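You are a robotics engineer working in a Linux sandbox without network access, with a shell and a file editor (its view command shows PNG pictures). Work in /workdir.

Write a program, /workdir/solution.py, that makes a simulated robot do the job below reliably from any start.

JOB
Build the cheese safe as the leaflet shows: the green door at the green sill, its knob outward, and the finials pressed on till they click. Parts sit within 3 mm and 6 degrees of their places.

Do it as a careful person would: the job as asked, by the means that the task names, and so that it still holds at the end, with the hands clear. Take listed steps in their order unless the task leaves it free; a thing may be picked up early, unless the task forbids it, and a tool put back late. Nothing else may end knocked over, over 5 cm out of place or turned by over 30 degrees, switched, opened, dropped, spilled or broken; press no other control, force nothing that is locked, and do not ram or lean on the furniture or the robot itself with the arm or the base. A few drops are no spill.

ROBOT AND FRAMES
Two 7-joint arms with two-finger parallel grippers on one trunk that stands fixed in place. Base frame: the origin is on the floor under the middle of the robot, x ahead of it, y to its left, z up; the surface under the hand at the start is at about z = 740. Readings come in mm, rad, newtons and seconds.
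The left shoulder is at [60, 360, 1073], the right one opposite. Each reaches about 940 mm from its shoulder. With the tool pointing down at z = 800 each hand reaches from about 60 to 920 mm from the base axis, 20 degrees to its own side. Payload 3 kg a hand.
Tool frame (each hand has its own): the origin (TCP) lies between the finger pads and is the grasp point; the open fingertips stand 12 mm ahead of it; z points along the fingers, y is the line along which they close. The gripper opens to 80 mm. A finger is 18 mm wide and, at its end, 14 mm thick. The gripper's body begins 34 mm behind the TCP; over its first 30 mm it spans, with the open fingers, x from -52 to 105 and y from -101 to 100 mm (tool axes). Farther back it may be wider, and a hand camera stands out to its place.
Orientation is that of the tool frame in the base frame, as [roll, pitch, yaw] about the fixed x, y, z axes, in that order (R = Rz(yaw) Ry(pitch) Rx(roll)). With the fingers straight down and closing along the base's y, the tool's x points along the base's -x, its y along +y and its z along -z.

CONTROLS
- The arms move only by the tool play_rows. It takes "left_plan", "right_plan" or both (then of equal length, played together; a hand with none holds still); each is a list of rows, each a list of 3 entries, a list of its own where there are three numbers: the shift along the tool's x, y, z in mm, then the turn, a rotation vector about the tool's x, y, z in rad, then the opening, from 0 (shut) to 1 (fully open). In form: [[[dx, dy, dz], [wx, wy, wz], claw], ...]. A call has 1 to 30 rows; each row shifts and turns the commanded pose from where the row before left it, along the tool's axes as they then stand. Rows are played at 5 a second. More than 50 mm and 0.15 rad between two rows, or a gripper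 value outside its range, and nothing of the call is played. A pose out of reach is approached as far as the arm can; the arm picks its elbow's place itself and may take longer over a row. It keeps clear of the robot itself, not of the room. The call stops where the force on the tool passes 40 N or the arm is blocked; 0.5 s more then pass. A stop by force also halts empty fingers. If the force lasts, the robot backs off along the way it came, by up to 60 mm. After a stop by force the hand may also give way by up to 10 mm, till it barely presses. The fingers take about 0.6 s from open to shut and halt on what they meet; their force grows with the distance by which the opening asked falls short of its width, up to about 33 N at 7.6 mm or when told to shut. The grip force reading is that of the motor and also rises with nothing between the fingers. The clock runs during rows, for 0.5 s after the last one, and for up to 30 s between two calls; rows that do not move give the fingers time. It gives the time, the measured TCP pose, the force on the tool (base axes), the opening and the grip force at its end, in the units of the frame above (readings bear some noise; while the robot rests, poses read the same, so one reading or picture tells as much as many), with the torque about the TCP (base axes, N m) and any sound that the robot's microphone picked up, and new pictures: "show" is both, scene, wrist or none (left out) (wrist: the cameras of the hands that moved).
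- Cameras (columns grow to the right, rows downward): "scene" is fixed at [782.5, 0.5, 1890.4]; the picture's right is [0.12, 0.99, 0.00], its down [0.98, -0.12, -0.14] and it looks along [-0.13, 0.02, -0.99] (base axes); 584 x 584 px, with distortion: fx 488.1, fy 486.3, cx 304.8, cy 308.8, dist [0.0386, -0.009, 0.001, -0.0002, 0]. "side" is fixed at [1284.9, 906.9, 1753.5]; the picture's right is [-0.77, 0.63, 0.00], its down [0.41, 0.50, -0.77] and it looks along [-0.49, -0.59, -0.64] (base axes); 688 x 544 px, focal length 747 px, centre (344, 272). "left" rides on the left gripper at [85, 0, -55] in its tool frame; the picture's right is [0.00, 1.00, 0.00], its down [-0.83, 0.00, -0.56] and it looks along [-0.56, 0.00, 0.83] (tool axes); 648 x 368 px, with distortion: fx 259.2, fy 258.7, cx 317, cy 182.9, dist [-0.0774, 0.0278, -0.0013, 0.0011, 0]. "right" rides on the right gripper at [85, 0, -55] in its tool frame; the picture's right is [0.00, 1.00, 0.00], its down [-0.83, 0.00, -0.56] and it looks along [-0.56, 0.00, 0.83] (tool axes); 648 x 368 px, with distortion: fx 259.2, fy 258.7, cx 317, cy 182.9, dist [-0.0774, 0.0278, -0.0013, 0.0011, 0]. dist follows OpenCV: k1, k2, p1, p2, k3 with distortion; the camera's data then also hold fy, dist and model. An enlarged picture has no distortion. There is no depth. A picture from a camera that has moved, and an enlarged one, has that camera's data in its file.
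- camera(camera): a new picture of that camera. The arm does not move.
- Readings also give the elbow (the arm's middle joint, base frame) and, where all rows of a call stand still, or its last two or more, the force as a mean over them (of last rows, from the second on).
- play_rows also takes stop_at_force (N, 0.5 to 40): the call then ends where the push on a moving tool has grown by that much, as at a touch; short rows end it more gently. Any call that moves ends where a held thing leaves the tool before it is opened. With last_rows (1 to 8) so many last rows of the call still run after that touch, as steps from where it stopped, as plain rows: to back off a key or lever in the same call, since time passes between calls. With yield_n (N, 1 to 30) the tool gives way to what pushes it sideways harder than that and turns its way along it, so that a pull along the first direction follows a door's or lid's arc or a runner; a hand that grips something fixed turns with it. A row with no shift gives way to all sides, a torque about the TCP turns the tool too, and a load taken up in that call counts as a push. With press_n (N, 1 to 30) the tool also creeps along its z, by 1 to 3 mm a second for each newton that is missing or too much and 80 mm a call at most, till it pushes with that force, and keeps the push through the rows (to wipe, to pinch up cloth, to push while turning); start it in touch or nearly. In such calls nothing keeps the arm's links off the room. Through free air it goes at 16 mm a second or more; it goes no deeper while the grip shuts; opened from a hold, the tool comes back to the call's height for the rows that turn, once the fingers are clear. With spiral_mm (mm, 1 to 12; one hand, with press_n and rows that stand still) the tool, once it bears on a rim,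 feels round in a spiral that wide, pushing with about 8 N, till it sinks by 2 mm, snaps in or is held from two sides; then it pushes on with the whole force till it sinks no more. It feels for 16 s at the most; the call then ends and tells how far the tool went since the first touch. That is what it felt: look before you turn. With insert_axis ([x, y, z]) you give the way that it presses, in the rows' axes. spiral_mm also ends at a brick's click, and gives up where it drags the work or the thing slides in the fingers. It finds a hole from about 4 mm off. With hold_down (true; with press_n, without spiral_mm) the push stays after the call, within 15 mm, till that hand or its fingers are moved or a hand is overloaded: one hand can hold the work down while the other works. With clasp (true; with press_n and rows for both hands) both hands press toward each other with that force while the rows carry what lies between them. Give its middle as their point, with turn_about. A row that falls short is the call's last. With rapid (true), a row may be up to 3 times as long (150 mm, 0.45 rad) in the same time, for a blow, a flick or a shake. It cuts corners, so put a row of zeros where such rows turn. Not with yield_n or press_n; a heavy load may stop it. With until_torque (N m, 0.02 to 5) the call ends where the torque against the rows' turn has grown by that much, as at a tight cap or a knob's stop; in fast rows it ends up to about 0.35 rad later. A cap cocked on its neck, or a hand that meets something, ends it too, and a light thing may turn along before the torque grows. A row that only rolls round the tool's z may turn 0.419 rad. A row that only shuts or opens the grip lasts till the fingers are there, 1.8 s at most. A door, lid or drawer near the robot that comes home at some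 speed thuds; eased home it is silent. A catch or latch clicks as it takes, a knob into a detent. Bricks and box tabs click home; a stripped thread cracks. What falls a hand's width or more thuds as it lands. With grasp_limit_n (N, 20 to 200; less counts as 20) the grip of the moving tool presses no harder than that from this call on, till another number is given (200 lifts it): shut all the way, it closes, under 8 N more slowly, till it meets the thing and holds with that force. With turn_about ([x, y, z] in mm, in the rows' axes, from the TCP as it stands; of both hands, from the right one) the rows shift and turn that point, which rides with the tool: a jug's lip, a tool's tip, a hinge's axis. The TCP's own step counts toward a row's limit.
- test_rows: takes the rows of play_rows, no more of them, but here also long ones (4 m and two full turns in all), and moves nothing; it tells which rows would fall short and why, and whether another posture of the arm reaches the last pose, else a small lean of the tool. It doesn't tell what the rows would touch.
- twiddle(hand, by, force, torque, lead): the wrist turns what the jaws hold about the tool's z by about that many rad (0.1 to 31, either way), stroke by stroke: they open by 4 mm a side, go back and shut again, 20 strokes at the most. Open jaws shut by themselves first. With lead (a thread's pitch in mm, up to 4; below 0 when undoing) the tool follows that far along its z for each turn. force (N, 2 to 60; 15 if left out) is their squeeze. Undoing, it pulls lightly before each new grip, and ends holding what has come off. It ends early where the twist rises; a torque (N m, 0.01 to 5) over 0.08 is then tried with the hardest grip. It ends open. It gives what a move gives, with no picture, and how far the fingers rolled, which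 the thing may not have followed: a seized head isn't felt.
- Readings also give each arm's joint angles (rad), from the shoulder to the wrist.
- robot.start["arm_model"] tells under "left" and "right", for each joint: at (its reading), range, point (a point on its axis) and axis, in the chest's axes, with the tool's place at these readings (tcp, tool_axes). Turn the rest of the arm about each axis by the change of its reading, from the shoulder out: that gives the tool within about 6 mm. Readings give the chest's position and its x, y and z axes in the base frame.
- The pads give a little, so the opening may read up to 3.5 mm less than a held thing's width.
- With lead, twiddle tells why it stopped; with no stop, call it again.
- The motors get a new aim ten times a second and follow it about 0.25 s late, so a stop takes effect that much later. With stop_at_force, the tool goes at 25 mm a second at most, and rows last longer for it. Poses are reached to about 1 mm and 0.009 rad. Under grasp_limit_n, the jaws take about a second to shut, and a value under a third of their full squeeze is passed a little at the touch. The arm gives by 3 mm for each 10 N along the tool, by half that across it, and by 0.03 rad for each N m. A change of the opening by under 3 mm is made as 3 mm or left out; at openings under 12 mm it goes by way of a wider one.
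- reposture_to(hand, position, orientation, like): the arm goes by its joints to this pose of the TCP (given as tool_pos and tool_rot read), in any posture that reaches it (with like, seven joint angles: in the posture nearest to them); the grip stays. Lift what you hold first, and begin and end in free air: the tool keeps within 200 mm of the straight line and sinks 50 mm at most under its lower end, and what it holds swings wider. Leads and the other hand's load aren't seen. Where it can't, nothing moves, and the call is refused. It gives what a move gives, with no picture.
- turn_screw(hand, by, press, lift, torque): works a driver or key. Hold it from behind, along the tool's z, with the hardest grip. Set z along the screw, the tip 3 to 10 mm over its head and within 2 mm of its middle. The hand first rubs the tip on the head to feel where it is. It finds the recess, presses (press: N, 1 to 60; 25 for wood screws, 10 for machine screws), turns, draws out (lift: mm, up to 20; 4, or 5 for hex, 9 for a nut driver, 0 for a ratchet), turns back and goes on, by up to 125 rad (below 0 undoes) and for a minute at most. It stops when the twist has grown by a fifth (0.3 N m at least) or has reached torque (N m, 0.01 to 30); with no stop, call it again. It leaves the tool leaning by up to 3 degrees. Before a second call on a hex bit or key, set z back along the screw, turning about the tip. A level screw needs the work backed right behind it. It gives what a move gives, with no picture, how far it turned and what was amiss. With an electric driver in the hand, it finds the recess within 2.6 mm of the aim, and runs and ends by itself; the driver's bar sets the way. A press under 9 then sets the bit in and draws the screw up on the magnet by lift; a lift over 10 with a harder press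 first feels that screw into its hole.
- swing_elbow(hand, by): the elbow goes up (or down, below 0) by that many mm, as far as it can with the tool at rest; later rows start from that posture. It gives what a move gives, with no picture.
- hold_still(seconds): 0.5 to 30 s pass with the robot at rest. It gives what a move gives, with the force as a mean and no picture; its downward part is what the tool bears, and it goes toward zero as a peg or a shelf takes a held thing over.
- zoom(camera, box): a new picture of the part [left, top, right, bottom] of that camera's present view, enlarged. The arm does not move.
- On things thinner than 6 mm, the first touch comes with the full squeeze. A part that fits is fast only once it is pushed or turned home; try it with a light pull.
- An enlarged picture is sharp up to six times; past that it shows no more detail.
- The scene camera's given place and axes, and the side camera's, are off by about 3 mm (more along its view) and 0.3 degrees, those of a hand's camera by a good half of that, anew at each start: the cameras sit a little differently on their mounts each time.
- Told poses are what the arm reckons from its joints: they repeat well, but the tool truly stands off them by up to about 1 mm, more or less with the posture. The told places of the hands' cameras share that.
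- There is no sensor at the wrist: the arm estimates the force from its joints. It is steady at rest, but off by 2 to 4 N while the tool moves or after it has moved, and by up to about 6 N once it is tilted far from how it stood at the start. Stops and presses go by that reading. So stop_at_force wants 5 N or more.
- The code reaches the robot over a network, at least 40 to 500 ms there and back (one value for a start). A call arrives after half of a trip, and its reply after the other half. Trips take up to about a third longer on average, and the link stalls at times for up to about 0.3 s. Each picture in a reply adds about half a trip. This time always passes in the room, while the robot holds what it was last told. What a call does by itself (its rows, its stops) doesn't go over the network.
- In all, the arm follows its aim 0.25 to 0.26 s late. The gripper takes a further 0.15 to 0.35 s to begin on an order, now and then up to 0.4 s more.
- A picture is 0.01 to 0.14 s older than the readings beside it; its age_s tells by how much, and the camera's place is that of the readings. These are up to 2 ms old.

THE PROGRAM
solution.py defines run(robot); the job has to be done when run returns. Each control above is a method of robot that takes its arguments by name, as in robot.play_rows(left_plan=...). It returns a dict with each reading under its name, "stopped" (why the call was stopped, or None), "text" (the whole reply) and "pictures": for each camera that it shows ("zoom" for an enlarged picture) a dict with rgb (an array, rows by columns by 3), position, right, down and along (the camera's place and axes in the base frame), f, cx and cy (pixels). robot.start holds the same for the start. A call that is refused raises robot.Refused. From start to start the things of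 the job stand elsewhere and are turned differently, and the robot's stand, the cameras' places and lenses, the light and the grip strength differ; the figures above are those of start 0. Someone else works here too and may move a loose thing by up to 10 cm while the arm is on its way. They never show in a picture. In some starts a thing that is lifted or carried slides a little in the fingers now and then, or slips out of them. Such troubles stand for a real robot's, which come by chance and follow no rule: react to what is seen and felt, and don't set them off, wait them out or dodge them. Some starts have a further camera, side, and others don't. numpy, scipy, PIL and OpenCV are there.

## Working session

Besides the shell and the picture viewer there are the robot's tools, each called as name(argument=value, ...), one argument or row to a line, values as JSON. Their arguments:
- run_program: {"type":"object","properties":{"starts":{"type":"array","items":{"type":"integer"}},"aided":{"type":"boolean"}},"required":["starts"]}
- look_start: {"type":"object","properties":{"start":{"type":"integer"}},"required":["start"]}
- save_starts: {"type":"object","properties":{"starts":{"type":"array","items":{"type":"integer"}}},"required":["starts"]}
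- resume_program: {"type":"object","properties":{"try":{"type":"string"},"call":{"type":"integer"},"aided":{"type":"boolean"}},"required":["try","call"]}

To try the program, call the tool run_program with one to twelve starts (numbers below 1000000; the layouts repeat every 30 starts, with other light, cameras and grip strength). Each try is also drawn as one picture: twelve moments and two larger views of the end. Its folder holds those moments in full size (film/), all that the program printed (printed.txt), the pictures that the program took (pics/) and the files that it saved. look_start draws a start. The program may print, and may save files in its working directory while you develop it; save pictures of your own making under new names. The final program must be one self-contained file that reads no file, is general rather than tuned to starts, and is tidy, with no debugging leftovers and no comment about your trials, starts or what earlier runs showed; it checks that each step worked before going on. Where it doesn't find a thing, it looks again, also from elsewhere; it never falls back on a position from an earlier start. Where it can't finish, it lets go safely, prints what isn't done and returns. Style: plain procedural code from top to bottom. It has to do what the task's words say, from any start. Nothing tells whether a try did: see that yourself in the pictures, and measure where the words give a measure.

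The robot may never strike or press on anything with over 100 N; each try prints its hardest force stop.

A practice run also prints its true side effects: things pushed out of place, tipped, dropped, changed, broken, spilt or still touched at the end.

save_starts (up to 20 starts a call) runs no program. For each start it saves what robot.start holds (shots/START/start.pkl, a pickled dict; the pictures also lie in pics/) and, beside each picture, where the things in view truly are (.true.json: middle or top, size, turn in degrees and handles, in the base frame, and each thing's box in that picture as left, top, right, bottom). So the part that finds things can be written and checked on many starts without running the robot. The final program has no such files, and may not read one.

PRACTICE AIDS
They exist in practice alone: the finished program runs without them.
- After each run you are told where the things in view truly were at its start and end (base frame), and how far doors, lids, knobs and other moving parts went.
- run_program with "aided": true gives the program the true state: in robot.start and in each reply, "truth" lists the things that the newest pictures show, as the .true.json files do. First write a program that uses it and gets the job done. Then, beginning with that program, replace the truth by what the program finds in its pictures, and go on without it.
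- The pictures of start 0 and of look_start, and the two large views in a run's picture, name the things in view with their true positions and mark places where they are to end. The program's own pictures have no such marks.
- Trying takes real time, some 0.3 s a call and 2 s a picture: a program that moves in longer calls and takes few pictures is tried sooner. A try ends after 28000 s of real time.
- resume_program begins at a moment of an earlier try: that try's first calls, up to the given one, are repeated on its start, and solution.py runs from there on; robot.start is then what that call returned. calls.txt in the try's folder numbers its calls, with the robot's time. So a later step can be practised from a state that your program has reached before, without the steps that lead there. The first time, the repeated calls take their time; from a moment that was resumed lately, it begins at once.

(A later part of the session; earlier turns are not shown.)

```bash
cd /workdir && sed -n 400,748p src/g_job.py
```

```text
        high = max(carrying_height(name, dict(plan, grip=inverse(thing["pose"]) @ tool(hand))), plan["high"])
        way = [at_height(pose, high) for pose in (plan["pick"] @ shift(0, 0, -plan["slant"]), *plan["across"])]
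        nearest = np.argmin([sum(apart(pose, at_height(tool(hand), high))) for pose in way])
        play(hand, [at_height(STATE["aim"][hand], high)], 20)
        play(hand, way[nearest::-1])
        move(hand, at_height(way[0], min(high, tool(hand)[2, 3])))
    if not plan or plan["bearer"] != "rack":
        feel_to(hand, raised(STATE["aim"][hand], TABLE - room_of(name)[:, 2].min() - 4), 6)
    elif thing["kind"] in FLAT:
        measure_panel(name, "rack")
        if lean(thing["pose"]) > 5:
            straighten(name, THINGS["rack"]["pose"] @ plan["home"])
        slide_in(name, "rack", plan["home"], SLOT_DEEP)
    else:
        feel_in(name, "rack", plan["home"], SLOT_DEEP)
    let_go(name, plan["opening"] if plan else 50)


def free_hands():
    for hand in HANDS:
        if held_by(hand):
            put_back(held_by(hand))
        elif tool(hand)[2, 3] < CLEAR - 5:
            set_jaws(hand, min(max(STATE["opening"][hand], reading(hand, "width") + 12, 36), OPEN))
            slant = max((0, SLANT), key=lambda slant: min(way_gaps(tool(hand)[None], PALM, obstacles_but(), slant)[0], 0))
            play(hand, [backed(STATE["aim"][hand], max(slant, 40), slant)], SLOW)


def uncovered(name, poses):
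    """For each pose, whether the thing would be clear there of the other loose posts and finials."""
    strays = [b for other in loose("post", "finial") if other != name for b in boxes_of(other)]
    return gaps(np.array(poses), SHAPES[THINGS[name]["kind"]]["bulk"], strays) > 0 if strays else np.ones(len(poses), bool)


def plans_to_seats(name, seat_costs):
    kind = THINGS[name]["kind"]
    seats = THINGS["floor"]["pose"] @ SEATS[kind]
    goals = [(cost, seats[k], set_in) for k, cost in seat_costs.items() if upright(name) and uncovered(name, seats)[k]]
    return carry_plans(name, GRIPS[kind], goals, 44 if kind in FLAT else 20)


def supposing(poses, question):
    """The answer to the question if things were at these poses."""
    now = {name: THINGS[name]["pose"] for name in poses}
    for name, pose in poses.items():
        THINGS[name]["pose"] = pose
    answer = question()
    for name, pose in now.items():
        THINGS[name]["pose"] = pose
    return answer


def plans_to_pass(name):
    """Ways to lift a post, however it lies, for the other hand to take."""
    goals = [(0, THINGS[name]["pose"], pass_and_set_in)]
    return chain(carry_plans(name, FALLEN_POST_GRIPS + GRIPS["post"], goals, 14), hemmed_plans(name, HEMMED_POST_GRIPS, goals))


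def can_lift(name):
    return next(plans_to_pass(name), None) is not None


def room_choices(name, possible):
    """Moves of as few standing posts as may be, to free seats or into the rack, after which something is possible with a fallen one."""
    standing, possible = [other for other in named("post") if other != name and upright(other)], partial(possible, name)
    gone = (dict.fromkeys(group, np.eye(4)) for size in (1, 2, 3) for group in combinations(standing, size))
    gone = next((poses for poses in gone if supposing(poses, possible)), {})
    places = [(0, THINGS["floor"]["pose"] @ SEATS["post"][k][None], set_in) for k in free_seats("post")]
    places += [(6, THINGS["rack"]["pose"] @ shift(x, 100, 26) @ spins(90), set_in_rack) for x in RACK_SLOTS]
    for other in gone:
        goals = [(cost, pose, finish) for cost, poses, finish in places
                 if uncovered(other, poses)[0] and supposing({**gone, other: poses[0]}, possible) for pose in poses]
        yield other, partial(carry_plans, grips=GRIPS["post"], goals=goals, spare=20)


def plans_to_ledge(name):
    """Ways to stand a finial on the edge of the safe's roof."""
    goals = [(0, THINGS["floor"]["pose"] @ ledge, set_down) for ledge in LEDGES]
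    return carry_plans(name, GRIPS["finial"] if upright(name) else LYING_FINIAL_GRIPS, goals, 14)


def barred_later(name, pose):
    """Whether a finial at this pose could not be taken once the safe is roofed."""
    roofed = {other: THINGS["floor"]["pose"] @ seat for kind in SEATS for other, seat in zip(named(kind), SEATS[kind])}
    return supposing({**roofed, name: pose}, lambda: next(plans_to_ledge(name), {"cost": np.inf})["cost"] > 8)


def plans_aside(name):
    """Ways to put a finial down in the open, on or beside the roof board, so that it can be taken from there."""
    board, pose = THINGS["board"]["pose"], THINGS[name]["pose"]
    side = np.sign(carry(inverse(board), THINGS["floor"]["pose"][:3, 3])[1])
    spots = [carry(board, (x, -side * 180, 0)) for x in (10, 90)] + [carry(board, (118, -side * y, BOARD_THICK)) for y in (0, 70)]
    rests = [np.eye(4)] if upright(name) else [shift(0, 0, 16) @ spin @ turn("y", 90) @ shift(*-FINIAL_MIDDLE) for spin in spins(45)]
    poses = np.array([shift(*spot) @ rest for spot in spots for rest in rests])
    room = gaps(poses, FINIAL["bulk"], boxes_but(name, "board"))
    goals = [(0, goal, set_down) for gap, goal in zip(room, poses) if gap > 20 and not barred_later(name, goal)]
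    if upright(name):
        return carry_plans(name, GRIPS["finial"], goals, 12)
    if lean(pose) > 150:
        return carry_plans(name, UPENDED_FINIAL_GRIPS, goals, 12)
    return chain(carry_plans(name, LYING_FINIAL_GRIPS, goals, 12), *(hemmed_plans(name, rough_grips(name), goals, slant) for slant in (0, SLANT)))


def carry_out(name, plans):
    plan = approach(name, plans)
    STATE["in work"] = name
    take(name, plan)
    plan["finish"](name, plan)
    STATE["in work"] = None


def carry_first(choices):
    """Carries out the first of the (name, way to plan) for which there is a plan, and tells whether there was one."""
    for name, way in choices:
        plans = way(name)
        first = next(plans, None)
        if first:
            carry_out(name, chain([first], plans))
            return True
    return False


def carry_next(choices):
    if not carry_first(choices):
        raise Trouble("there is no way to take the next part")


def drag(hand, start, change, force):
    """Presses the fingertips on what they touch at start and draws it by the change of pose; gives the change that they made."""
    made = np.eye(4)
    come_down(hand, raised(start, 15))
    if feel_to(hand, raised(start, -6), 6, GENTLE) > 2:
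        before = tool(hand)
        for _ in range(3):
            bear_down(hand, force)
            if not play(hand, [at_height(change @ before, STATE["aim"][hand][2, 3])], step=6):
                break
        made = tool(hand) @ inverse(before)
    play(hand, [raised(STATE["aim"][hand], 35)], step=SLOW)
    move(hand, raised(STATE["aim"][hand], 160))
    return made


def longest_drag(name, starts, toward):
    """Of these poses of the fingertips on a lying post, the hand and the pose that slide it farthest that way without tipping it, and the shift."""
    pose, obstacles, plan = THINGS[name]["pose"], obstacles_but(name), None
    middle, costs = (pose @ POST_MIDDLE)[:3, 3], variety((len(HANDS), len(starts)))
    leads = np.maximum((carry_each(starts, [0, 0, 12]) - middle) @ toward, 0)
    for length in range(0, 181, 10):
        change = shift(*toward * length)
        costs[:, top_under(middle + np.outer(leads + length + 15, toward)) != top_under(middle)] = np.inf
        for hand, cost in zip(HANDS, costs):
            cost[cost < np.inf] += pose_costs(hand, change @ starts[cost < np.inf], 0, obstacles) / 10
        if not np.isfinite(costs).any() or gaps(raised(change @ pose, 4)[None], POST["bulk"], obstacles)[0] < -1:
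            break
        which, best = np.unravel_index(costs.argmin(), costs.shape)
        plan = HANDS[which], starts[best], change
    return plan


def drag_plan(name):
    """A way to slide a post that lies level, lengthwise, to where it can be lifted."""
    pose = THINGS[name]["pose"]
    if abs(lean(pose) - 90) > 4:
        return None
    middle = along(UP, (pose @ POST_MIDDLE)[:3, 3], pose[:3, 2])
    spots = [middle @ shift(lead, aside, 12) for lead in (0, -25, 25, -50, 50) for aside in (0, -6, 6)]
    starts = each_of(spots, spins(15), [DOWN @ turn("y", tilt) @ shift(9 * np.sign(tilt), 0, -12) for tilt in range(-56, 57, 4)])
    starts = starts[gaps(starts, PALM, obstacles_but()) > 4]
    plans = (longest_drag(name, starts, toward) for toward in sorted((middle[:3, 0], -middle[:3, 0]), key=lambda way: way[0]))
    return next((plan for plan in plans if plan and supposing({name: plan[2] @ pose}, partial(can_lift, name))), None)


def drag_out(name, hand, start, change):
    postures, costs = postures_for(STATE["arm"][hand], start[None])
    park(other_hand(hand))
    STATE["opening"][hand] = 0
    travel(hand, aloft(hand, start), postures[0, costs.argmin()])
    move(hand, at_height(start, CLEAR))
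    set_pose(name, drag(hand, start, change, 9) @ THINGS[name]["pose"])


def get_at(name):
    """Does the next thing that helps a hand to a fallen post, and tells whether there was one."""
    if carry_first(room_choices(name, can_lift)):
        return True
    plan = drag_plan(name)
    if plan:
        drag_out(name, *plan)
        raise Trouble(f"the {name} had to be slid out")
    return carry_first(room_choices(name, drag_plan))


def seat_choices(kind):
    """Shares out the free seats among the loose parts so that all are within reach; parts out of the rack and hard ones come first."""
    names, seats = loose(kind), free_seats(kind)
    costs = np.array([[next(plans_to_seats(name, {k: 0}), {"cost": 50})["cost"] for k in seats] for name in names])
    for row, column in sorted(zip(*linear_sum_assignment(costs)), key=lambda pair: (THINGS[names[pair[0]]]["on"] == "rack", -(costs[pair] % 50))):
        yield names[row], partial(plans_to_seats, seat_costs={k: 0 if k == seats[column] else 10 for k in seats})


def read_posts(names):
    """Finds which way these posts' grooves face, unless that is known; one that is wrong in the safe counts as loose again."""
    names = [name for name in names if not THINGS[name].get("read")]
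    views = look_round(np.vstack([room_of(name) for name in names]), 3 if names[0] in built() else 2) if names else []
    for name in names:
        seat = THINGS[name]["pose"]
        read_grooves(name, views)
        if name in built():
            THINGS[name].update({"pose": seat} if apart(seat, THINGS[name]["pose"])[1] < 45 else {"on": None})


def place_posts():
    for _ in range(16):
        read_posts(loose("post") or named("post"))
        if not loose("post"):
            return
        fallen = [name for name in loose("post") if not upright(name)]
        if not carry_first((name, plans_to_pass) for name in fallen) and not any(map(get_at, fallen)):
            carry_next(chain(seat_choices("post"), [(name, plans_to_pass) for name in loose("post") if upright(name)]))
    raise Trouble("the posts would not all go in")


def place_roof():
    """The held roof hides the safe, so the hand that is to carry it looks first."""
    hand = next(plans_to_seats("roof", {0: 0}), {"hand": "left"})["hand"]
    refit_bearer("floor", look_round(room_of("floor") + 100 * UP, 2, [hand]))
    carry_out("roof", plans_to_seats("roof", {0: 0}))


def place_finials():
    for name in loose("finial"):
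        with suppress(Trouble):
            inspect_finial(name)
    for _ in range(16):
        if not free_seats("finial"):
            return
        ways = [partial(plans_to_seats, seat_costs=dict.fromkeys(free_seats("finial"), 0)), plans_to_ledge, plans_aside]
        carry_next((name, way) for way in ways for name in loose("finial"))
    raise Trouble("the finials would not all go on")


def press_finials():
    """Presses on the finials, the doubtful ones first, till a click has been heard for each."""
    for name in sorted(named("finial"), key=lambda name: THINGS[name].get("clicked", False)):
        if STATE["clicks"] < len(CORNERS):
            press_head(name)
    if STATE["clicks"] < len(CORNERS):
        raise Trouble("a finial has not clicked")


def clear_strays():
    """Moves aside each finial that lies too close to the floor, as far as the fingers can get at it yet."""
    for name in loose("finial"):
        if np.abs(carry(inverse(THINGS["floor"]["pose"]) @ THINGS[name]["pose"], FINIAL_MIDDLE)[:2]).max() < 230:
            inspect_finial(name)
            plans = list(islice(plans_aside(name), 10)) if barred_later(name, THINGS[name]["pose"]) else []
            if plans:
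                carry_out(name, plans)


def draw_floor_near(force):
    """Slides the floor, pressing on it with the force, to the middle between rack and roof board, near enough for both arms."""
    floor, rack = THINGS["floor"]["pose"], THINGS["rack"]["pose"]
    middle = (rack[:3, 3] + THINGS["roof"]["pose"][:3, 3]) / 2
    if built() or floor[0, 3] < max(rack[0, 3] - 35, 600) + 30:
        return
    home = shift(max(rack[0, 3] - 35, 600), middle[1], floor[2, 3]) @ turn("z", heading(rack) + np.round((heading(floor) - heading(rack)) / 90) * 90)
    toward = unit(carry(inverse(floor), home[:3, 3]))
    grips = np.concatenate([shift(*toward * lead + 12 * UP) @ spins(90) @ DOWN for lead in (20, 55, -15)])
    costs = {hand: sum(pose_costs(hand, raised(end, 8) @ grips, OPEN, obstacles_but("floor")) for end in (floor, home)) for hand in HANDS}
    if not np.isfinite(list(costs.values())).any():
        return
    hand, best = easiest({hand: cost + np.repeat([0, 0, 2], 4) for hand, cost in costs.items()})
    grip = grips[best]
    STATE["opening"][hand] = 64
    travel(hand, at_height(home @ grip, HIGH))
    move(hand, raised(floor @ grip, 190))
    find_again("floor", [look(hand, room_of("floor", 60))])
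    if apart(floor, THINGS["floor"]["pose"])[0] > 12:
        return
    floor = THINGS["floor"]["pose"]
    set_pose("floor", at_height(levelled(drag(hand, floor @ grip, home @ inverse(floor), force) @ floor), floor[2, 3]))
    find_again("floor", [look(hand, room_of("floor", 80))])


def take_stock(round_number):
    """Looks over the table for the safe and for each part whose place is in doubt."""
    overview = survey(round_number)
    if not THINGS:
        find_kit(overview, round_number < 2)
    else:
        find_again("floor", overview)
        for name in ("rack", "board"):
            with suppress(Trouble):
                find_again(name, overview)
    in_work = STATE.pop("in work", None)
    for name in loose(*SEATS):
        if name == in_work or (name in named("post") and THINGS[name]["on"] is None):
            lose(name)
    for name in missing("panel", "door", "roof"):
        find_slab(name, overview)
    for name in missing("post"):
        if name not in THINGS:
            find_posts(STATE["lost at"][name])
    if missing("post"):
        raise Trouble("a post was not found")
    for name in missing("finial"):
        find_finial(name, overview)


def build():
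    for force in (16, 20, 24, 20, 16, 24):
        draw_floor_near(force)
    if loose("roof"):
        clear_strays()
    place_posts()
    for kind in FLAT:
        while loose(kind):
            carry_next(seat_choices(kind))
    if loose("roof"):
        place_roof()
    place_finials()
    press_finials()


def run(robot):
    begin(robot)
    for hand in HANDS:
        calibrate(hand)
    for round_number in range(ROUNDS):
        try:
            free_hands()
            take_stock(round_number)
            build()
            break
        except (Trouble, robot.Refused) as trouble:
            print("Taking stock again:", trouble)
            STATE["setbacks"] += 1
        if STATE["setbacks"] > PATIENCE:
            break
    for step in (free_hands, free_hands, partial(park, "left"), partial(park, "right")):
        try:
            step()
        except (Trouble, robot.Refused) as trouble:
            print("While drawing back:", trouble)
    undone = [f"the {name} is not in place" for name in PARTS if name not in built()]
    undone += ["not every finial has clicked"] * (STATE["clicks"] < len(CORNERS))
    print("Not done: " + "; ".join(undone) if undone else "The cheese safe is built.")
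```

```bash
cd /workdir && cat src/e_motion.py
```

```text
# ---------------------------------------------------------------- moving and looking

FAST, SLOW, GENTLE = 45.0, 9.0, 3.0   # mm a row


class Trouble(Exception):
    """A step did not go as it should."""


def reading(hand, what):
    return STATE["reading"][f"{hand}_{what}"]


def tool(hand):
    return frame(Rotation.from_euler("xyz", reading(hand, "tool_rot")).as_matrix(), reading(hand, "tool_pos"))


def set_pose(name, pose):
    """Notes where a thing is, and takes along what it bears."""
    change = pose @ inverse(THINGS[name]["pose"])
    THINGS[name]["pose"] = pose
    for other, thing in THINGS.items():
        if thing["on"] == name:
            set_pose(other, change @ thing["pose"])


def lose(name):
    """Forgets where a thing is, but for where to begin looking."""
    STATE["lost at"][name] = THINGS.pop(name)["pose"]


def held_by(hand):
    return next((name for name, thing in THINGS.items() if thing["on"] == hand), None)


def note(hand, reply, aim=None):
    """Takes in a reply. Rows start from the commanded pose, which readings tell only roughly, so it is reckoned along."""
    before = tool(hand)
    STATE["reading"] = reply
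    heard = str(reply.get("heard"))
    STATE["clicks"] += heard.count("snap") + heard.count("click") - heard.count("pop")
    now, held = tool(hand), held_by(hand)
    if held:
        set_pose(held, now @ inverse(before) @ THINGS[held]["pose"])
    if aim is None or np.abs(now[:3, 3] - aim[:3, 3]).max() > 1.1 or apart(now, aim)[1] > 0.8:
        STATE["aim"][hand] = now
    else:
        STATE["aim"][hand] = shift(*(0.2 * (now[:3, 3] - aim[:3, 3]))) @ aim
    if held and reading(hand, "width") < 0.8:
        lose(held)
        raise Trouble(f"the {held} slipped out of the fingers")


def play(hand, poses, step=FAST, rests=1, **options):
    """Leads the tool through the poses; gives why it was stopped, or None."""
    claw, at, rows, aims = STATE["opening"][hand] / OPEN, STATE["aim"][hand], [], []
    for pose in poses:
        mm, degrees = apart(at, pose)
        count = int(max(1, np.ceil(mm / step), np.ceil(degrees / min(step / 4, 8))))
        way, spin = (pose[:3, 3] - at[:3, 3]) / count, rotvec(at[:3, :3].T @ pose[:3, :3]) / count
        for _ in range(count):
            rows.append([(at[:3, :3].T @ way).tolist(), spin.tolist(), claw])
            at = frame(at[:3, :3] @ Rotation.from_rotvec(spin).as_matrix(), at[:3, 3] + way)
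            aims.append(at)
    rows += [[[0, 0, 0], [0, 0, 0], claw]] * rests
    aims += [at] * rests
    for first in range(0, len(rows), 30):
        reply = STATE["robot"].play_rows(**{f"{hand}_plan": rows[first:first + 30]}, **options)
        note(hand, reply, None if reply["stopped"] else aims[first:first + 30][-1])
        if reply["stopped"]:
            return reply["stopped"]
    return None


def reaches(hand, poses):
    """Whether the arm says that it can follow the poses from where it stands."""
    steps = [inverse(a) @ b for a, b in zip([STATE["aim"][hand], *poses], poses)]
    reply = STATE["robot"].test_rows(**{f"{hand}_plan": [[s[:3, 3].tolist(), rotvec(s[:3, :3]).tolist(), 1] for s in steps]})
    return "every row is in reach" in reply["text"]


def move(hand, *poses, step=FAST):
    """A move through free air."""
    stopped = play(hand, poses, step)
    if not stopped and apart(tool(hand), poses[-1])[0] > 3:
        stopped = play(hand, poses[-1:], step)
    if stopped or apart(tool(hand), poses[-1])[0] > 6:
        raise Trouble(f"the {hand} hand did not get where it should: {stopped or 'it fell short'}")


def feel_to(hand, pose, force, step=4.0):
    """A slow move that ends at a touch; gives how many mm were left."""
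    play(hand, [pose], step, stop_at_force=force)
    return apart(tool(hand), pose)[0]


def come_down(hand, pose):
    """A move down among the things, slow enough to do no harm if one is not where it was seen."""
    if feel_to(hand, pose, 14, 20) > 5:
        raise Trouble(f"the {hand} hand met something on its way down")


def set_jaws(hand, opening):
    STATE["opening"][hand] = opening
    if play(hand, [], rests=2):
        play(hand, [], rests=2)


def rise(hand, z, step=FAST):
    if STATE["aim"][hand][2, 3] < z - 1:
        move(hand, at_height(STATE["aim"][hand], z), step=step)


def reposture(hand, pose, posture):
    """Goes by the joints to the pose, in about that posture; tells whether the arm found a way."""
    try:
        note(hand, STATE["robot"].reposture_to(hand=hand, position=pose[:3, 3].tolist(), orientation=euler(pose), like=[float(q) for q in posture]))
    except STATE["robot"].Refused:
        return False
    return True


def travel(hand, pose, posture=None):
    """Takes a hand, high over everything, to a pose in a fresh posture; if need be, with its fingers down on the way."""
    start = STATE["aim"][hand]
    if start[2, 3] < aloft(hand, start)[2, 3] - 3:
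        play(hand, [at_height(start, max(start[2, 3], CLEAR)), aloft(hand, start)])
    if tool(hand)[2, 3] < HIGH - 25:
        play(hand, [aloft(hand, start) @ turn("z", -30 * np.sign(reading(hand, "joint angles")[6] - REST_POSTURE[6]))])
    if tool(hand)[2, 3] < HIGH - 25:
        raise Trouble(f"the {hand} hand cannot rise")
    if abs(reading(hand, "width") - STATE["opening"][hand]) > 5:
        set_jaws(hand, STATE["opening"][hand])
    if posture is None:
        postures, costs = postures_for(STATE["arm"][hand], pose[None])
        posture = postures[0, costs.argmin()]
    if not reposture(hand, pose, posture):
        here, there = (along(-UP, end[:3, 3], np.cross(UP, end[:3, 1])) for end in (tool(hand), pose))
        for stop, like in ((here, reading(hand, "joint angles")), (there, posture), (pose, posture)):
            if not reposture(hand, stop, like):
                play(hand, [stop])
    if apart(tool(hand), pose)[0] > 6:
        raise Trouble(f"the {hand} hand did not get where it should: {STATE['reading']['stopped']}")


def park(hand):
    """Takes a hand out of the other's way, with its camera toward the work."""
    pose = shift(370, 620 * SIDE[hand], HIGH + 90) @ turn("z", -70 * SIDE[hand]) @ DOWN @ turn("y", -30)
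    if apart(tool(hand), pose)[0] > 20:
        travel(hand, pose)


def other_hand(hand):
    return HANDS[hand == "left"]


def camera_view(camera):
    """What the camera would see now, without a picture."""
    view = STATE["camera"][camera]
    return dict(view, pose=tool(camera) @ view["pose"]) if camera in HANDS else view


def look(camera, points=None):
    """A new picture; with points, an enlarged one of the part that holds them."""
    if points is None:
        picture = STATE["robot"].camera(camera=camera)["pictures"][camera]
    else:
        view = camera_view(camera)
        pixels = np.clip(project(view, points), 0, view["size"])
        half = np.minimum(np.maximum(np.ptp(pixels, axis=0), view["size"] / 6) / 2, view["size"] / 2)
        middle = np.clip((pixels.min(0) + pixels.max(0)) / 2, half, view["size"] - half)
        corners = [int(round(v)) for v in (*(middle - half), *(middle + half))]
        picture = STATE["robot"].zoom(camera=camera, box=corners)["pictures"]["zoom"]
    view = as_view(picture, STATE["correction"].get(camera, (0, 0, 0)))
    view["hands"] = [b for hand in HANDS for b in placed(tool(hand), finger_boxes(reading(hand, "width")) + (PALM if hand != camera else []))]
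    view["hiders"] = view["hands"] + [b for name in map(held_by, HANDS) if name for b in boxes_of(name)]
    return view


def look_round(points, count, hands=HANDS, stereo=False):
    """Enlarged pictures of the points from several sides, by the hand that gets there most easily.
    With stereo, two more are taken a little aside of each."""
    middle, obstacles = points.mean(0), obstacles_but()
    poses = np.array([shift(middle[0], middle[1], max(HIGH, middle[2] + 170)) @ turn("z", yaw) @ shift(-back, 0, 0) @ DOWN
                      for yaw in range(0, 360, 30) for back in ((100, 160, 260) if stereo else (-20, 40, 120, 260))])
    eyes = carry_each(poses, STATE["camera"]["left"]["pose"][:3, 3])
    blockers = [b for b in obstacles if not hidden(middle, middle[None] + 1e-3, [(b[0], b[1] + 8)])[0]]
    unseen = np.array([hidden(eye, (points + middle) / 2, blockers).mean() for eye in eyes])
    far = np.linalg.norm((poses[:, :3, 3] - middle)[:, :2], axis=1) > 200
    costs = {hand: pose_costs(hand, poses, OPEN, obstacles) + 6 * unseen + 6 * far + variety(len(poses)) for hand in hands}
    hand = min(hands, key=lambda h: np.sort(np.minimum(costs[h], 9))[:12].sum())
    cost, views = costs[hand], []
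    park(other_hand(hand))
    STATE["opening"][hand] = OPEN
    for _ in range(count):
        best = np.argmin(cost + np.array([apart(tool(hand), pose)[1] for pose in poses]) / 400)
        if not np.isfinite(cost[best]):
            raise Trouble("no hand can look there")
        travel(hand, poses[best])
        views.append(look(hand, points))
        for step in (shift(-40, 0, 0), shift(0, 40 * SIDE[hand], 0)) if stereo else ():
            play(hand, [step @ poses[best]])
            views.append(look(hand, points))
        cost = cost + 20 * np.maximum(0.55 - np.linalg.norm(unit(eyes - middle) - unit(eyes[best] - middle), axis=1), 0)
    return views


def look_across(hand, points, normal):
    """An enlarged picture of the points from the hand's own side of the table, as nearly along the normal as it can be had."""
    middle = points.mean(0)
    poses = np.array([shift(middle[0], middle[1], HIGH + 90) @ turn("z", -yaw * SIDE[hand]) @ shift(-400, 0, 0) @ DOWN @ turn("y", -25)
                      for yaw in range(50, 121, 10)])
    cost = pose_costs(hand, poses, OPEN, obstacles_but()) - 8 * np.abs(unit((poses[:, :3, 3] - middle) * [1, 1, 0]) @ normal)
    if np.isfinite(cost.min()) and apart(tool(hand), poses[cost.argmin()])[0] > 30:
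        with suppress(Trouble):
            travel(hand, poses[cost.argmin()])
    return look(hand, points)


def calibrate(hand):
    """Finds from the hand's own fingers how far its camera sits off the told place."""
    model = shape([(FINGER_EDGES + [0, reading(hand, "width") / 2, 0]) * [1, side, 1] for side in (-1, 1)])
    view = look(hand, carry(tool(hand), np.concatenate([model["edges"][:, 0] + d for d in (-6, 6)])))
    seen, support = fit([dict(view, hiders=[])], model, tool(hand), (5, 5, 5, 0, 0, 0))
    if support > 0.45:
        STATE["correction"][hand] = (tool(hand)[:3, 3] - seen[:3, 3]) @ view["pose"][:3, :3]


def begin(robot):
    STATE.update(robot=robot, reading=robot.start, correction={}, camera={}, clicks=0, setbacks=0, dice=np.random.default_rng(0))
    THINGS.clear()
    STATE["arm"] = {hand: arm_model(robot.start, hand) for hand in HANDS}
    STATE["aim"] = {hand: tool(hand) for hand in HANDS}
    STATE["opening"] = {hand: OPEN for hand in HANDS}
    STATE["lost at"] = {}
    for camera, picture in robot.start["pictures"].items():
        view = as_view(picture)
        STATE["camera"][camera] = dict(view, pose=inverse(tool(camera)) @ view["pose"]) if camera in HANDS else view
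```

```bash
cd /workdir && cat src/f_find.py
```

```text
# ---------------------------------------------------------------- finding the things

PARTS = [f"post {k}" for k in (1, 2, 3, 4)] + [f"panel {k}" for k in (1, 2, 3)] + ["door", "roof"] + [f"finial {k}" for k in (1, 2, 3, 4)]
FLAT = ("panel", "door")
ROOF_TOP = POST_HIGH + ROOF_THICK
# The places of the parts in the safe, and the turns that leave a part looking the same.
SEATS = {"post": [shift(x, y, 0) @ turn("z", 90 * k) for k, (x, y) in enumerate(CORNERS)],
         "panel": [turn("z", yaw) @ shift(PITCH, 0, 0) for yaw in (90, 180, 270)],
         "door": [shift(PITCH, 0, 0)],
         "roof": [shift(0, 0, POST_HIGH)],
         "finial": [shift(x, y, ROOF_TOP) for x, y in CORNERS]}
TURNS = {"post": spins(360), "panel": spins(180), "door": spins(360), "roof": spins(90), "finial": spins(30)}
# How far a part may sit off in the fingers (tool axes, mm and degrees).
PLAY = {"post": (2.5, 1.5, 4, 1, 3, 1), "panel": (10, 1.5, 4, 1, 4, 1), "roof": (3, 2, 4, 2, 3.5, 4), "finial": (3, 2, 4, 2, 6, 2)}
# How each large thing is searched for: its shape, its height, its turns, and points on it of a known colour.
FULL_RACK = combined([(RACK, np.eye(4))] + [(model, shift(x, y, z)) for x in RACK_SLOTS for model, y, z in ((POST, 100, 26), (PANEL, -40, 12))])
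SEARCHES = {
    "floor": (FLOOR, FLOOR_THICK, 360, [(97, y, 0) for y in range(-44, 45, 11)], cool),
    "roof": (ROOF, BOARD_THICK + 10, 90, [(x, y, 55) for x in (-7, 7) for y in (-7, 7)], green),
    "rack": (FULL_RACK, 0, 360, [(RACK_SLOTS[-1], y, 145) for y in range(-100, 21, 20)], green),
    "board": (BOARD, 0, 180, [], green),
    "leaflet": (LEAFLET, 0, 360, [(96 - 152 * k, y, 264 * k) for k in (0.1, 0.5, 0.9) for y in (-195, -100, 0, 100, 195)], white)}


def add_thing(name, pose, on=None):
    THINGS[name] = {"kind": name.split()[0], "pose": pose, "on": on}


def named(*kinds):
    return [name for name, thing in THINGS.items() if thing["kind"] in kinds]


def built():
    return [name for name, thing in THINGS.items() if thing["on"] == "floor"]


def loose(*kinds):
    return [name for name in named(*kinds) if name not in built()]


def missing(*kinds):
    return [name for name in PARTS if name.split()[0] in kinds and name not in THINGS]


def upright(name):
    return lean(THINGS[name]["pose"]) < 8


def free_seats(kind):
    taken = [THINGS[name]["seat"] for name in named(kind) if name in built()]
    return [k for k in range(len(SEATS[kind])) if k not in taken]


def note_seat(name):
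    """Counts a part as built if it sits in a free seat, and tells whether it does."""
    thing = THINGS[name]
    for k in free_seats(thing["kind"]):
        for pose in THINGS["floor"]["pose"] @ SEATS[thing["kind"]][k] @ TURNS[thing["kind"]]:
            mm, degrees = apart(pose, thing["pose"])
            if mm < 6 and degrees < 20 and lean(thing["pose"]) < 8:
                thing.update(pose=pose, on="floor", seat=k)
                return True
    return False


def boxes_but(*names):
    """The boxes of all things that stand about, but these."""
    return [b for name, thing in THINGS.items() if name not in names + ("leaflet",) and thing["on"] not in HANDS for b in boxes_of(name)]


def laden(name):
    """The shape of a thing with all that it bears, and the boxes of the other things."""
    names = [other for other, thing in THINGS.items() if name in (other, thing["on"])]
    parts = [(SHAPES[THINGS[other]["kind"]], inverse(THINGS[name]["pose"]) @ THINGS[other]["pose"]) for other in names]
    return combined(parts), boxes_but(*names)


def ground(point, reach):
    """The corners of the room over the table round a point."""
    return corners_of([box(point[0] + np.array([-reach, reach]), point[1] + np.array([-reach, reach]), (TABLE, TABLE + 60))])


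def survey(round_number):
    """Pictures of the whole table from both hands, which then stand aside, and from the fixed cameras."""
    views = []
    for hand in HANDS:
        park(other_hand(hand))
        STATE["opening"][hand] = OPEN
        for x, yaw in ((520, 0), (660, -160)):
            travel(hand, shift(x, SIDE[hand] * (200 + 90 * (round_number % 3)), HIGH + 110) @ turn("z", SIDE[hand] * yaw) @ DOWN)
            views.append(look(hand))
        park(hand)
    return views + [look(camera) for camera in STATE["camera"] if camera not in HANDS]


def find(kind, views, near=None):
    """The pose of a large thing, or None."""
    model, height, turns, marks, colour = SEARCHES[kind]
    found = []
    for guess in search(views, model, shift(0, 0, TABLE + height), range(0, turns, 3), marks, colour, near):
        pose, support = fit(views, model, guess, (8, 8, 3, 0, 0, 4))
        if support > 0.24 and (not marks or colour_at(views, carry(pose, marks), colour) > 0.35):
            found.append((support, at_height(pose, TABLE + height)))
    return max(found, key=lambda f: f[0])[1] if found else None


def find_kit(views, patient):
    """Finds the floor, the rack with its parts, the roof on its board and the leaflet."""
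    poses = {kind: find(kind, views) for kind in ("floor", "roof", "rack")}
    for kind, radius in (("board", 130), ("leaflet", 400)):
        poses[kind] = None if poses["roof"] is None else find(kind, views, (poses["roof"][:3, 3], radius))
    for kind, pose in poses.items():
        if pose is None and (kind != "leaflet" or patient):
            raise Trouble(f"the {kind} was not found")
    if carry(inverse(poses["board"]), poses["roof"][:3, 3])[0] > 0:
        poses["board"] = poses["board"] @ turn("z", 180)
    for kind, pose in poses.items():
        if pose is not None:
            add_thing(kind, pose, "board" if kind == "roof" else None)
    for k, x in enumerate(RACK_SLOTS, 1):
        add_thing(f"post {k}", poses["rack"] @ shift(x, 100, 26), "rack")
        add_thing(f"panel {k}" if k < 4 else "door", poses["rack"] @ shift(x, -40, 12), "rack")


def refit(name, views, spread, axes=None, starts=None, least=0.28):
    """Puts right what is noted of a thing that should be about where it was, or at one of the starts."""
    if THINGS[name]["on"] in HANDS:
        views = [dict(view, hiders=view["hands"]) for view in views]
    model, others = laden(name)
    pose, support = best_fit(views, model, starts or [THINGS[name]["pose"]], spread, axes, others)
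    if support < least:
        raise Trouble(f"the {name} is not where it was")
    set_pose(name, pose)


def refit_bearer(name, views):
    """Puts right where the floor or the rack stands on the table."""
    set_pose(name, at_height(THINGS[name]["pose"], TABLE + SEARCHES[name][1]))
    refit(name, views, (5, 5, 2, 0, 0, 2.5), least=0.22)


def refit_held(name, views):
    """Finds how a held thing sits in the fingers; it may have slid down or tipped in them, and a panel may have swung."""
    thing, hand = THINGS[name], tool(THINGS[name]["on"])

    def starts(tips, slides, offsets=(0,)):
        return [raised(hand @ turn("y", tip) @ shift(offset, 0, 0) @ inverse(hand) @ thing["pose"], -slide)
                for offset in offsets for slide in slides for tip in tips]

    if thing["kind"] in FLAT:
        try:
            refit(name, views, PLAY["panel"], hand, starts((0, -7, 7), (0, 7)), 0.38)
        except Trouble:
            refit(name, views, PLAY["panel"], hand, starts(sorted(range(-49, 50, 7), key=abs), (0, 8), (0, -17, 17)))
    else:
        refit(name, views, PLAY[thing["kind"]], hand, starts((0, -7, 7), (0, 7, 14, 21, 28)))
    if thing["kind"] == "post":
        pose, support = fit([dict(view, hiders=view["hands"]) for view in views], POST_FOOT, thing["pose"], (0, 0, 0, 0, 2, 0), hand)
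        if support > 0.45:
            thing["pose"] = pose


def in_step(view, name):
    """The view with its camera shifted so that it shows the thing where that is noted."""
    model, others = laden(name)
    pose, support = fit([view], model, THINGS[name]["pose"], (6, 6, 6, 0, 0, 0), None, others)
    return dict(view, pose=THINGS[name]["pose"] @ inverse(pose) @ view["pose"]) if support > 0.28 else view


def find_again(name, views):
    """Finds the floor, the rack or the board, with what it bears, anywhere near where it was."""
    pose, z = THINGS[name]["pose"], TABLE + SEARCHES[name][1]
    guesses = search(views, laden(name)[0], shift(0, 0, z), heading(pose) + np.arange(-42, 43, 3), near=(pose[:3, 3], 150))
    refit(name, views, (8, 8, 3, 0, 0, 4), None, [pose, *guesses], 0.22)
    set_pose(name, at_height(THINGS[name]["pose"], z))


def read_grooves(name, views):
    """Fits an upright post and finds which way its grooves face."""
    pose, others = THINGS[name]["pose"], boxes_but(name)
    fits = [[fit([view], POST, pose @ spin, (6, 6, 1, 0, 0, 3), None, others) for view in views] for spin in spins(90)]
    best = max(fits, key=lambda found: sum(agreement([view], POST, f[0], others) for view, f in zip(views, found)))
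    pose, support = max(best, key=lambda f: f[1])
    if support < 0.28:
        lose(name)
        raise Trouble(f"the {name} is not where it was")
    THINGS[name].update(pose=pose, read=True)


def top_under(points):
    """The height of the floor, the roof, the rack, the board or the table under each point."""
    tops = np.full(np.shape(points)[:-1], TABLE)
    for pose, half in [b for name in named("floor", "roof", "rack", "board") for b in boxes_of(name, "boxes")]:
        local = carry(inverse(pose), points)
        tops = np.where((np.abs(local[..., :2]) < half[:2]).all(-1) & (local[..., 2] > 0), np.maximum(tops, pose[2, 3] + half[2]), tops)
    return tops


def at_rest(pose):
    """A post's pose with its height and lean put right, if it stands or lies on something level."""
    if lean(pose) < 3:
        return levelled(pose)
    middle = pose @ POST_MIDDLE
    z = top_under(carry(pose, [(0, 0, 10), (0, 0, 70), (0, 0, 130)])).max() + 12
    lying = along(middle[:3, 2] * [1, 1, 0], (middle[0, 3], middle[1, 3], z), UP) @ spins(90)
    nearest = min(lying, key=lambda flat: apart(flat, middle)[1])
    return nearest @ inverse(POST_MIDDLE) if abs(lean(pose) - 90) < 3 and max(apart(nearest, middle)) < 12 else pose


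def inspect_post(name, earlier):
    """Finds from close by how a post stands or lies."""
    views = earlier + look_round(room_of(name, 20), 3)
    pose, score = fit_post(views, THINGS[name]["pose"] @ POST_MIDDLE, boxes_but(name))
    if score < 60:
        lose(name)
    else:
        THINGS[name].update(pose=at_rest(pose), read=True)
        note_seat(name)


def find_posts(last):
    """Looks round the pose at which a post was lost for whatever is shaped like one, and for posts that it has knocked."""
    middle = (last @ POST_MIDDLE)[:3, 3] + (variety(3) - variety(3)) * 60
    views = look_round(ground(middle, 190), 3, stereo=True)
    views, surfaces = views[::3], [surface_seen(views[k:k + 3]) for k in (0, 3, 6)]
    for name in named("post"):
        pose, others = THINGS[name]["pose"], boxes_but(name)
        if np.linalg.norm((pose[:3, 3] - middle)[:2]) < 220:
            if agreement(views, POST, fit(views, POST, pose, (4, 4, 2, 0, 0, 3), None, others)[0], others) < 20:
                lose(name)
    names = missing("post")
    for name in names:
        bars = [last @ POST_MIDDLE, *islice(bars_in(views, surfaces, middle, obstacles_but()), 4)]
        pose, score = max((fit_post(views, bar, boxes_but()) for bar in bars), key=lambda found: found[1])
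        if score < 30:
            break
        add_thing(name, pose)
    for name in names:
        if name in THINGS:
            inspect_post(name, views)


def find_slab(name, overview):
    """Looks for a panel, the door or the roof where it was lost, in the rack, on the board and in the safe."""
    kind, last = name.split()[0], STATE["lost at"][name]
    places = [(THINGS["floor"]["pose"] @ SEATS[kind][k], None) for k in free_seats(kind)]
    if kind in FLAT:
        slots = [THINGS["rack"]["pose"] @ shift(x, -40, 12) for x in RACK_SLOTS]
        places += [(slot, "rack") for slot in slots if all(apart(slot, THINGS[other]["pose"])[0] > 30 for other in named(*FLAT))]
    elif find(kind, overview) is not None:
        places.append((find(kind, overview), "board"))
    for pose, bearer in sorted(places, key=lambda place: apart(place[0], last)[0]) + [(last, None)]:
        add_thing(name, pose, bearer)
        with suppress(Trouble):
            starts = [pose @ turn("y", tip) for tip in (0, -7, 7)] + [raised(pose, height) for height in (8, 16, 24)]
            refit(name, look_round(room_of(name, 20), 2), (6, 6, 4, 2, 3, 4), None, starts, 0.32)
            note_seat(name)
            return
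    del THINGS[name]
    raise Trouble(f"the {name} was not found")


def spot_finial(name, views):
    """Notes roughly where a finial is that is not known yet, if the views show one."""
    floor = THINGS["floor"]["pose"]
    greens = [b for other in named("door", "finial") for b in boxes_of(other)] + placed(floor, [box((89, 105), (-50, 50), (-1, 1))])
    greens = [(pose, half + 5) for pose, half in greens + placed(THINGS["roof"]["pose"], ROOF["bulk"][1:])]
    levels = [(0, None), (BOARD_THICK, None), (FLOOR_THICK + 6, None)] + [(FLOOR_THICK + ROOF_TOP, (floor[:3, 3], 135))] * ("roof" in built())
    score, spot = max((green_spot(views, TABLE + z + FINIAL_MIDDLE[2], obstacles_but(), greens, near) for z, near in levels), key=lambda found: found[0])
    if score > 0.36:
        add_thing(name, shift(*(spot - FINIAL_MIDDLE)))


def find_finial(name, overview):
    """Looks for a finial all over the table, and from close by where it was lost or round the safe."""
    if name not in STATE["lost at"]:
        spot_finial(name, overview)
    if name not in THINGS:
        place = STATE["lost at"].get(name, THINGS["floor"]["pose"])[:3, 3]
        spot_finial(name, overview + look_round(ground(place, 200), 3))


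def rest_finial(name):
    """Puts right the height and the lean of a finial that stands or lies on something level."""
    pose = THINGS[name]["pose"]
    middle, axis = carry(pose, FINIAL_MIDDLE), pose[:3, 2]
    level_axis, height = (UP, FINIAL_MIDDLE[2]) if lean(pose) < 12 else (unit(axis * [1, 1, 0]), 12)
    z = top_under(middle) + height
    if axis @ level_axis > np.cos(12 * DEG) and abs(middle[2] - z) < 6:
        middle[2], axis = z, level_axis
    set_pose(name, along(axis, middle, -UP if axis[2] < 1 else (1, 0, 0)) @ shift(*-FINIAL_MIDDLE))


def inspect_finial(name):
    """Finds from two sides how a loose finial lies."""
    middle = carry(THINGS[name]["pose"], FINIAL_MIDDLE)
    pose = finial_in(look_round(middle + corners_of([box((-38, 38), (-38, 38), (-20, 20))]), 2), middle)
    if pose is None:
        lose(name)
        raise Trouble(f"the {name} is not where it was")
    set_pose(name, pose)
    rest_finial(name)
    note_seat(name)
```

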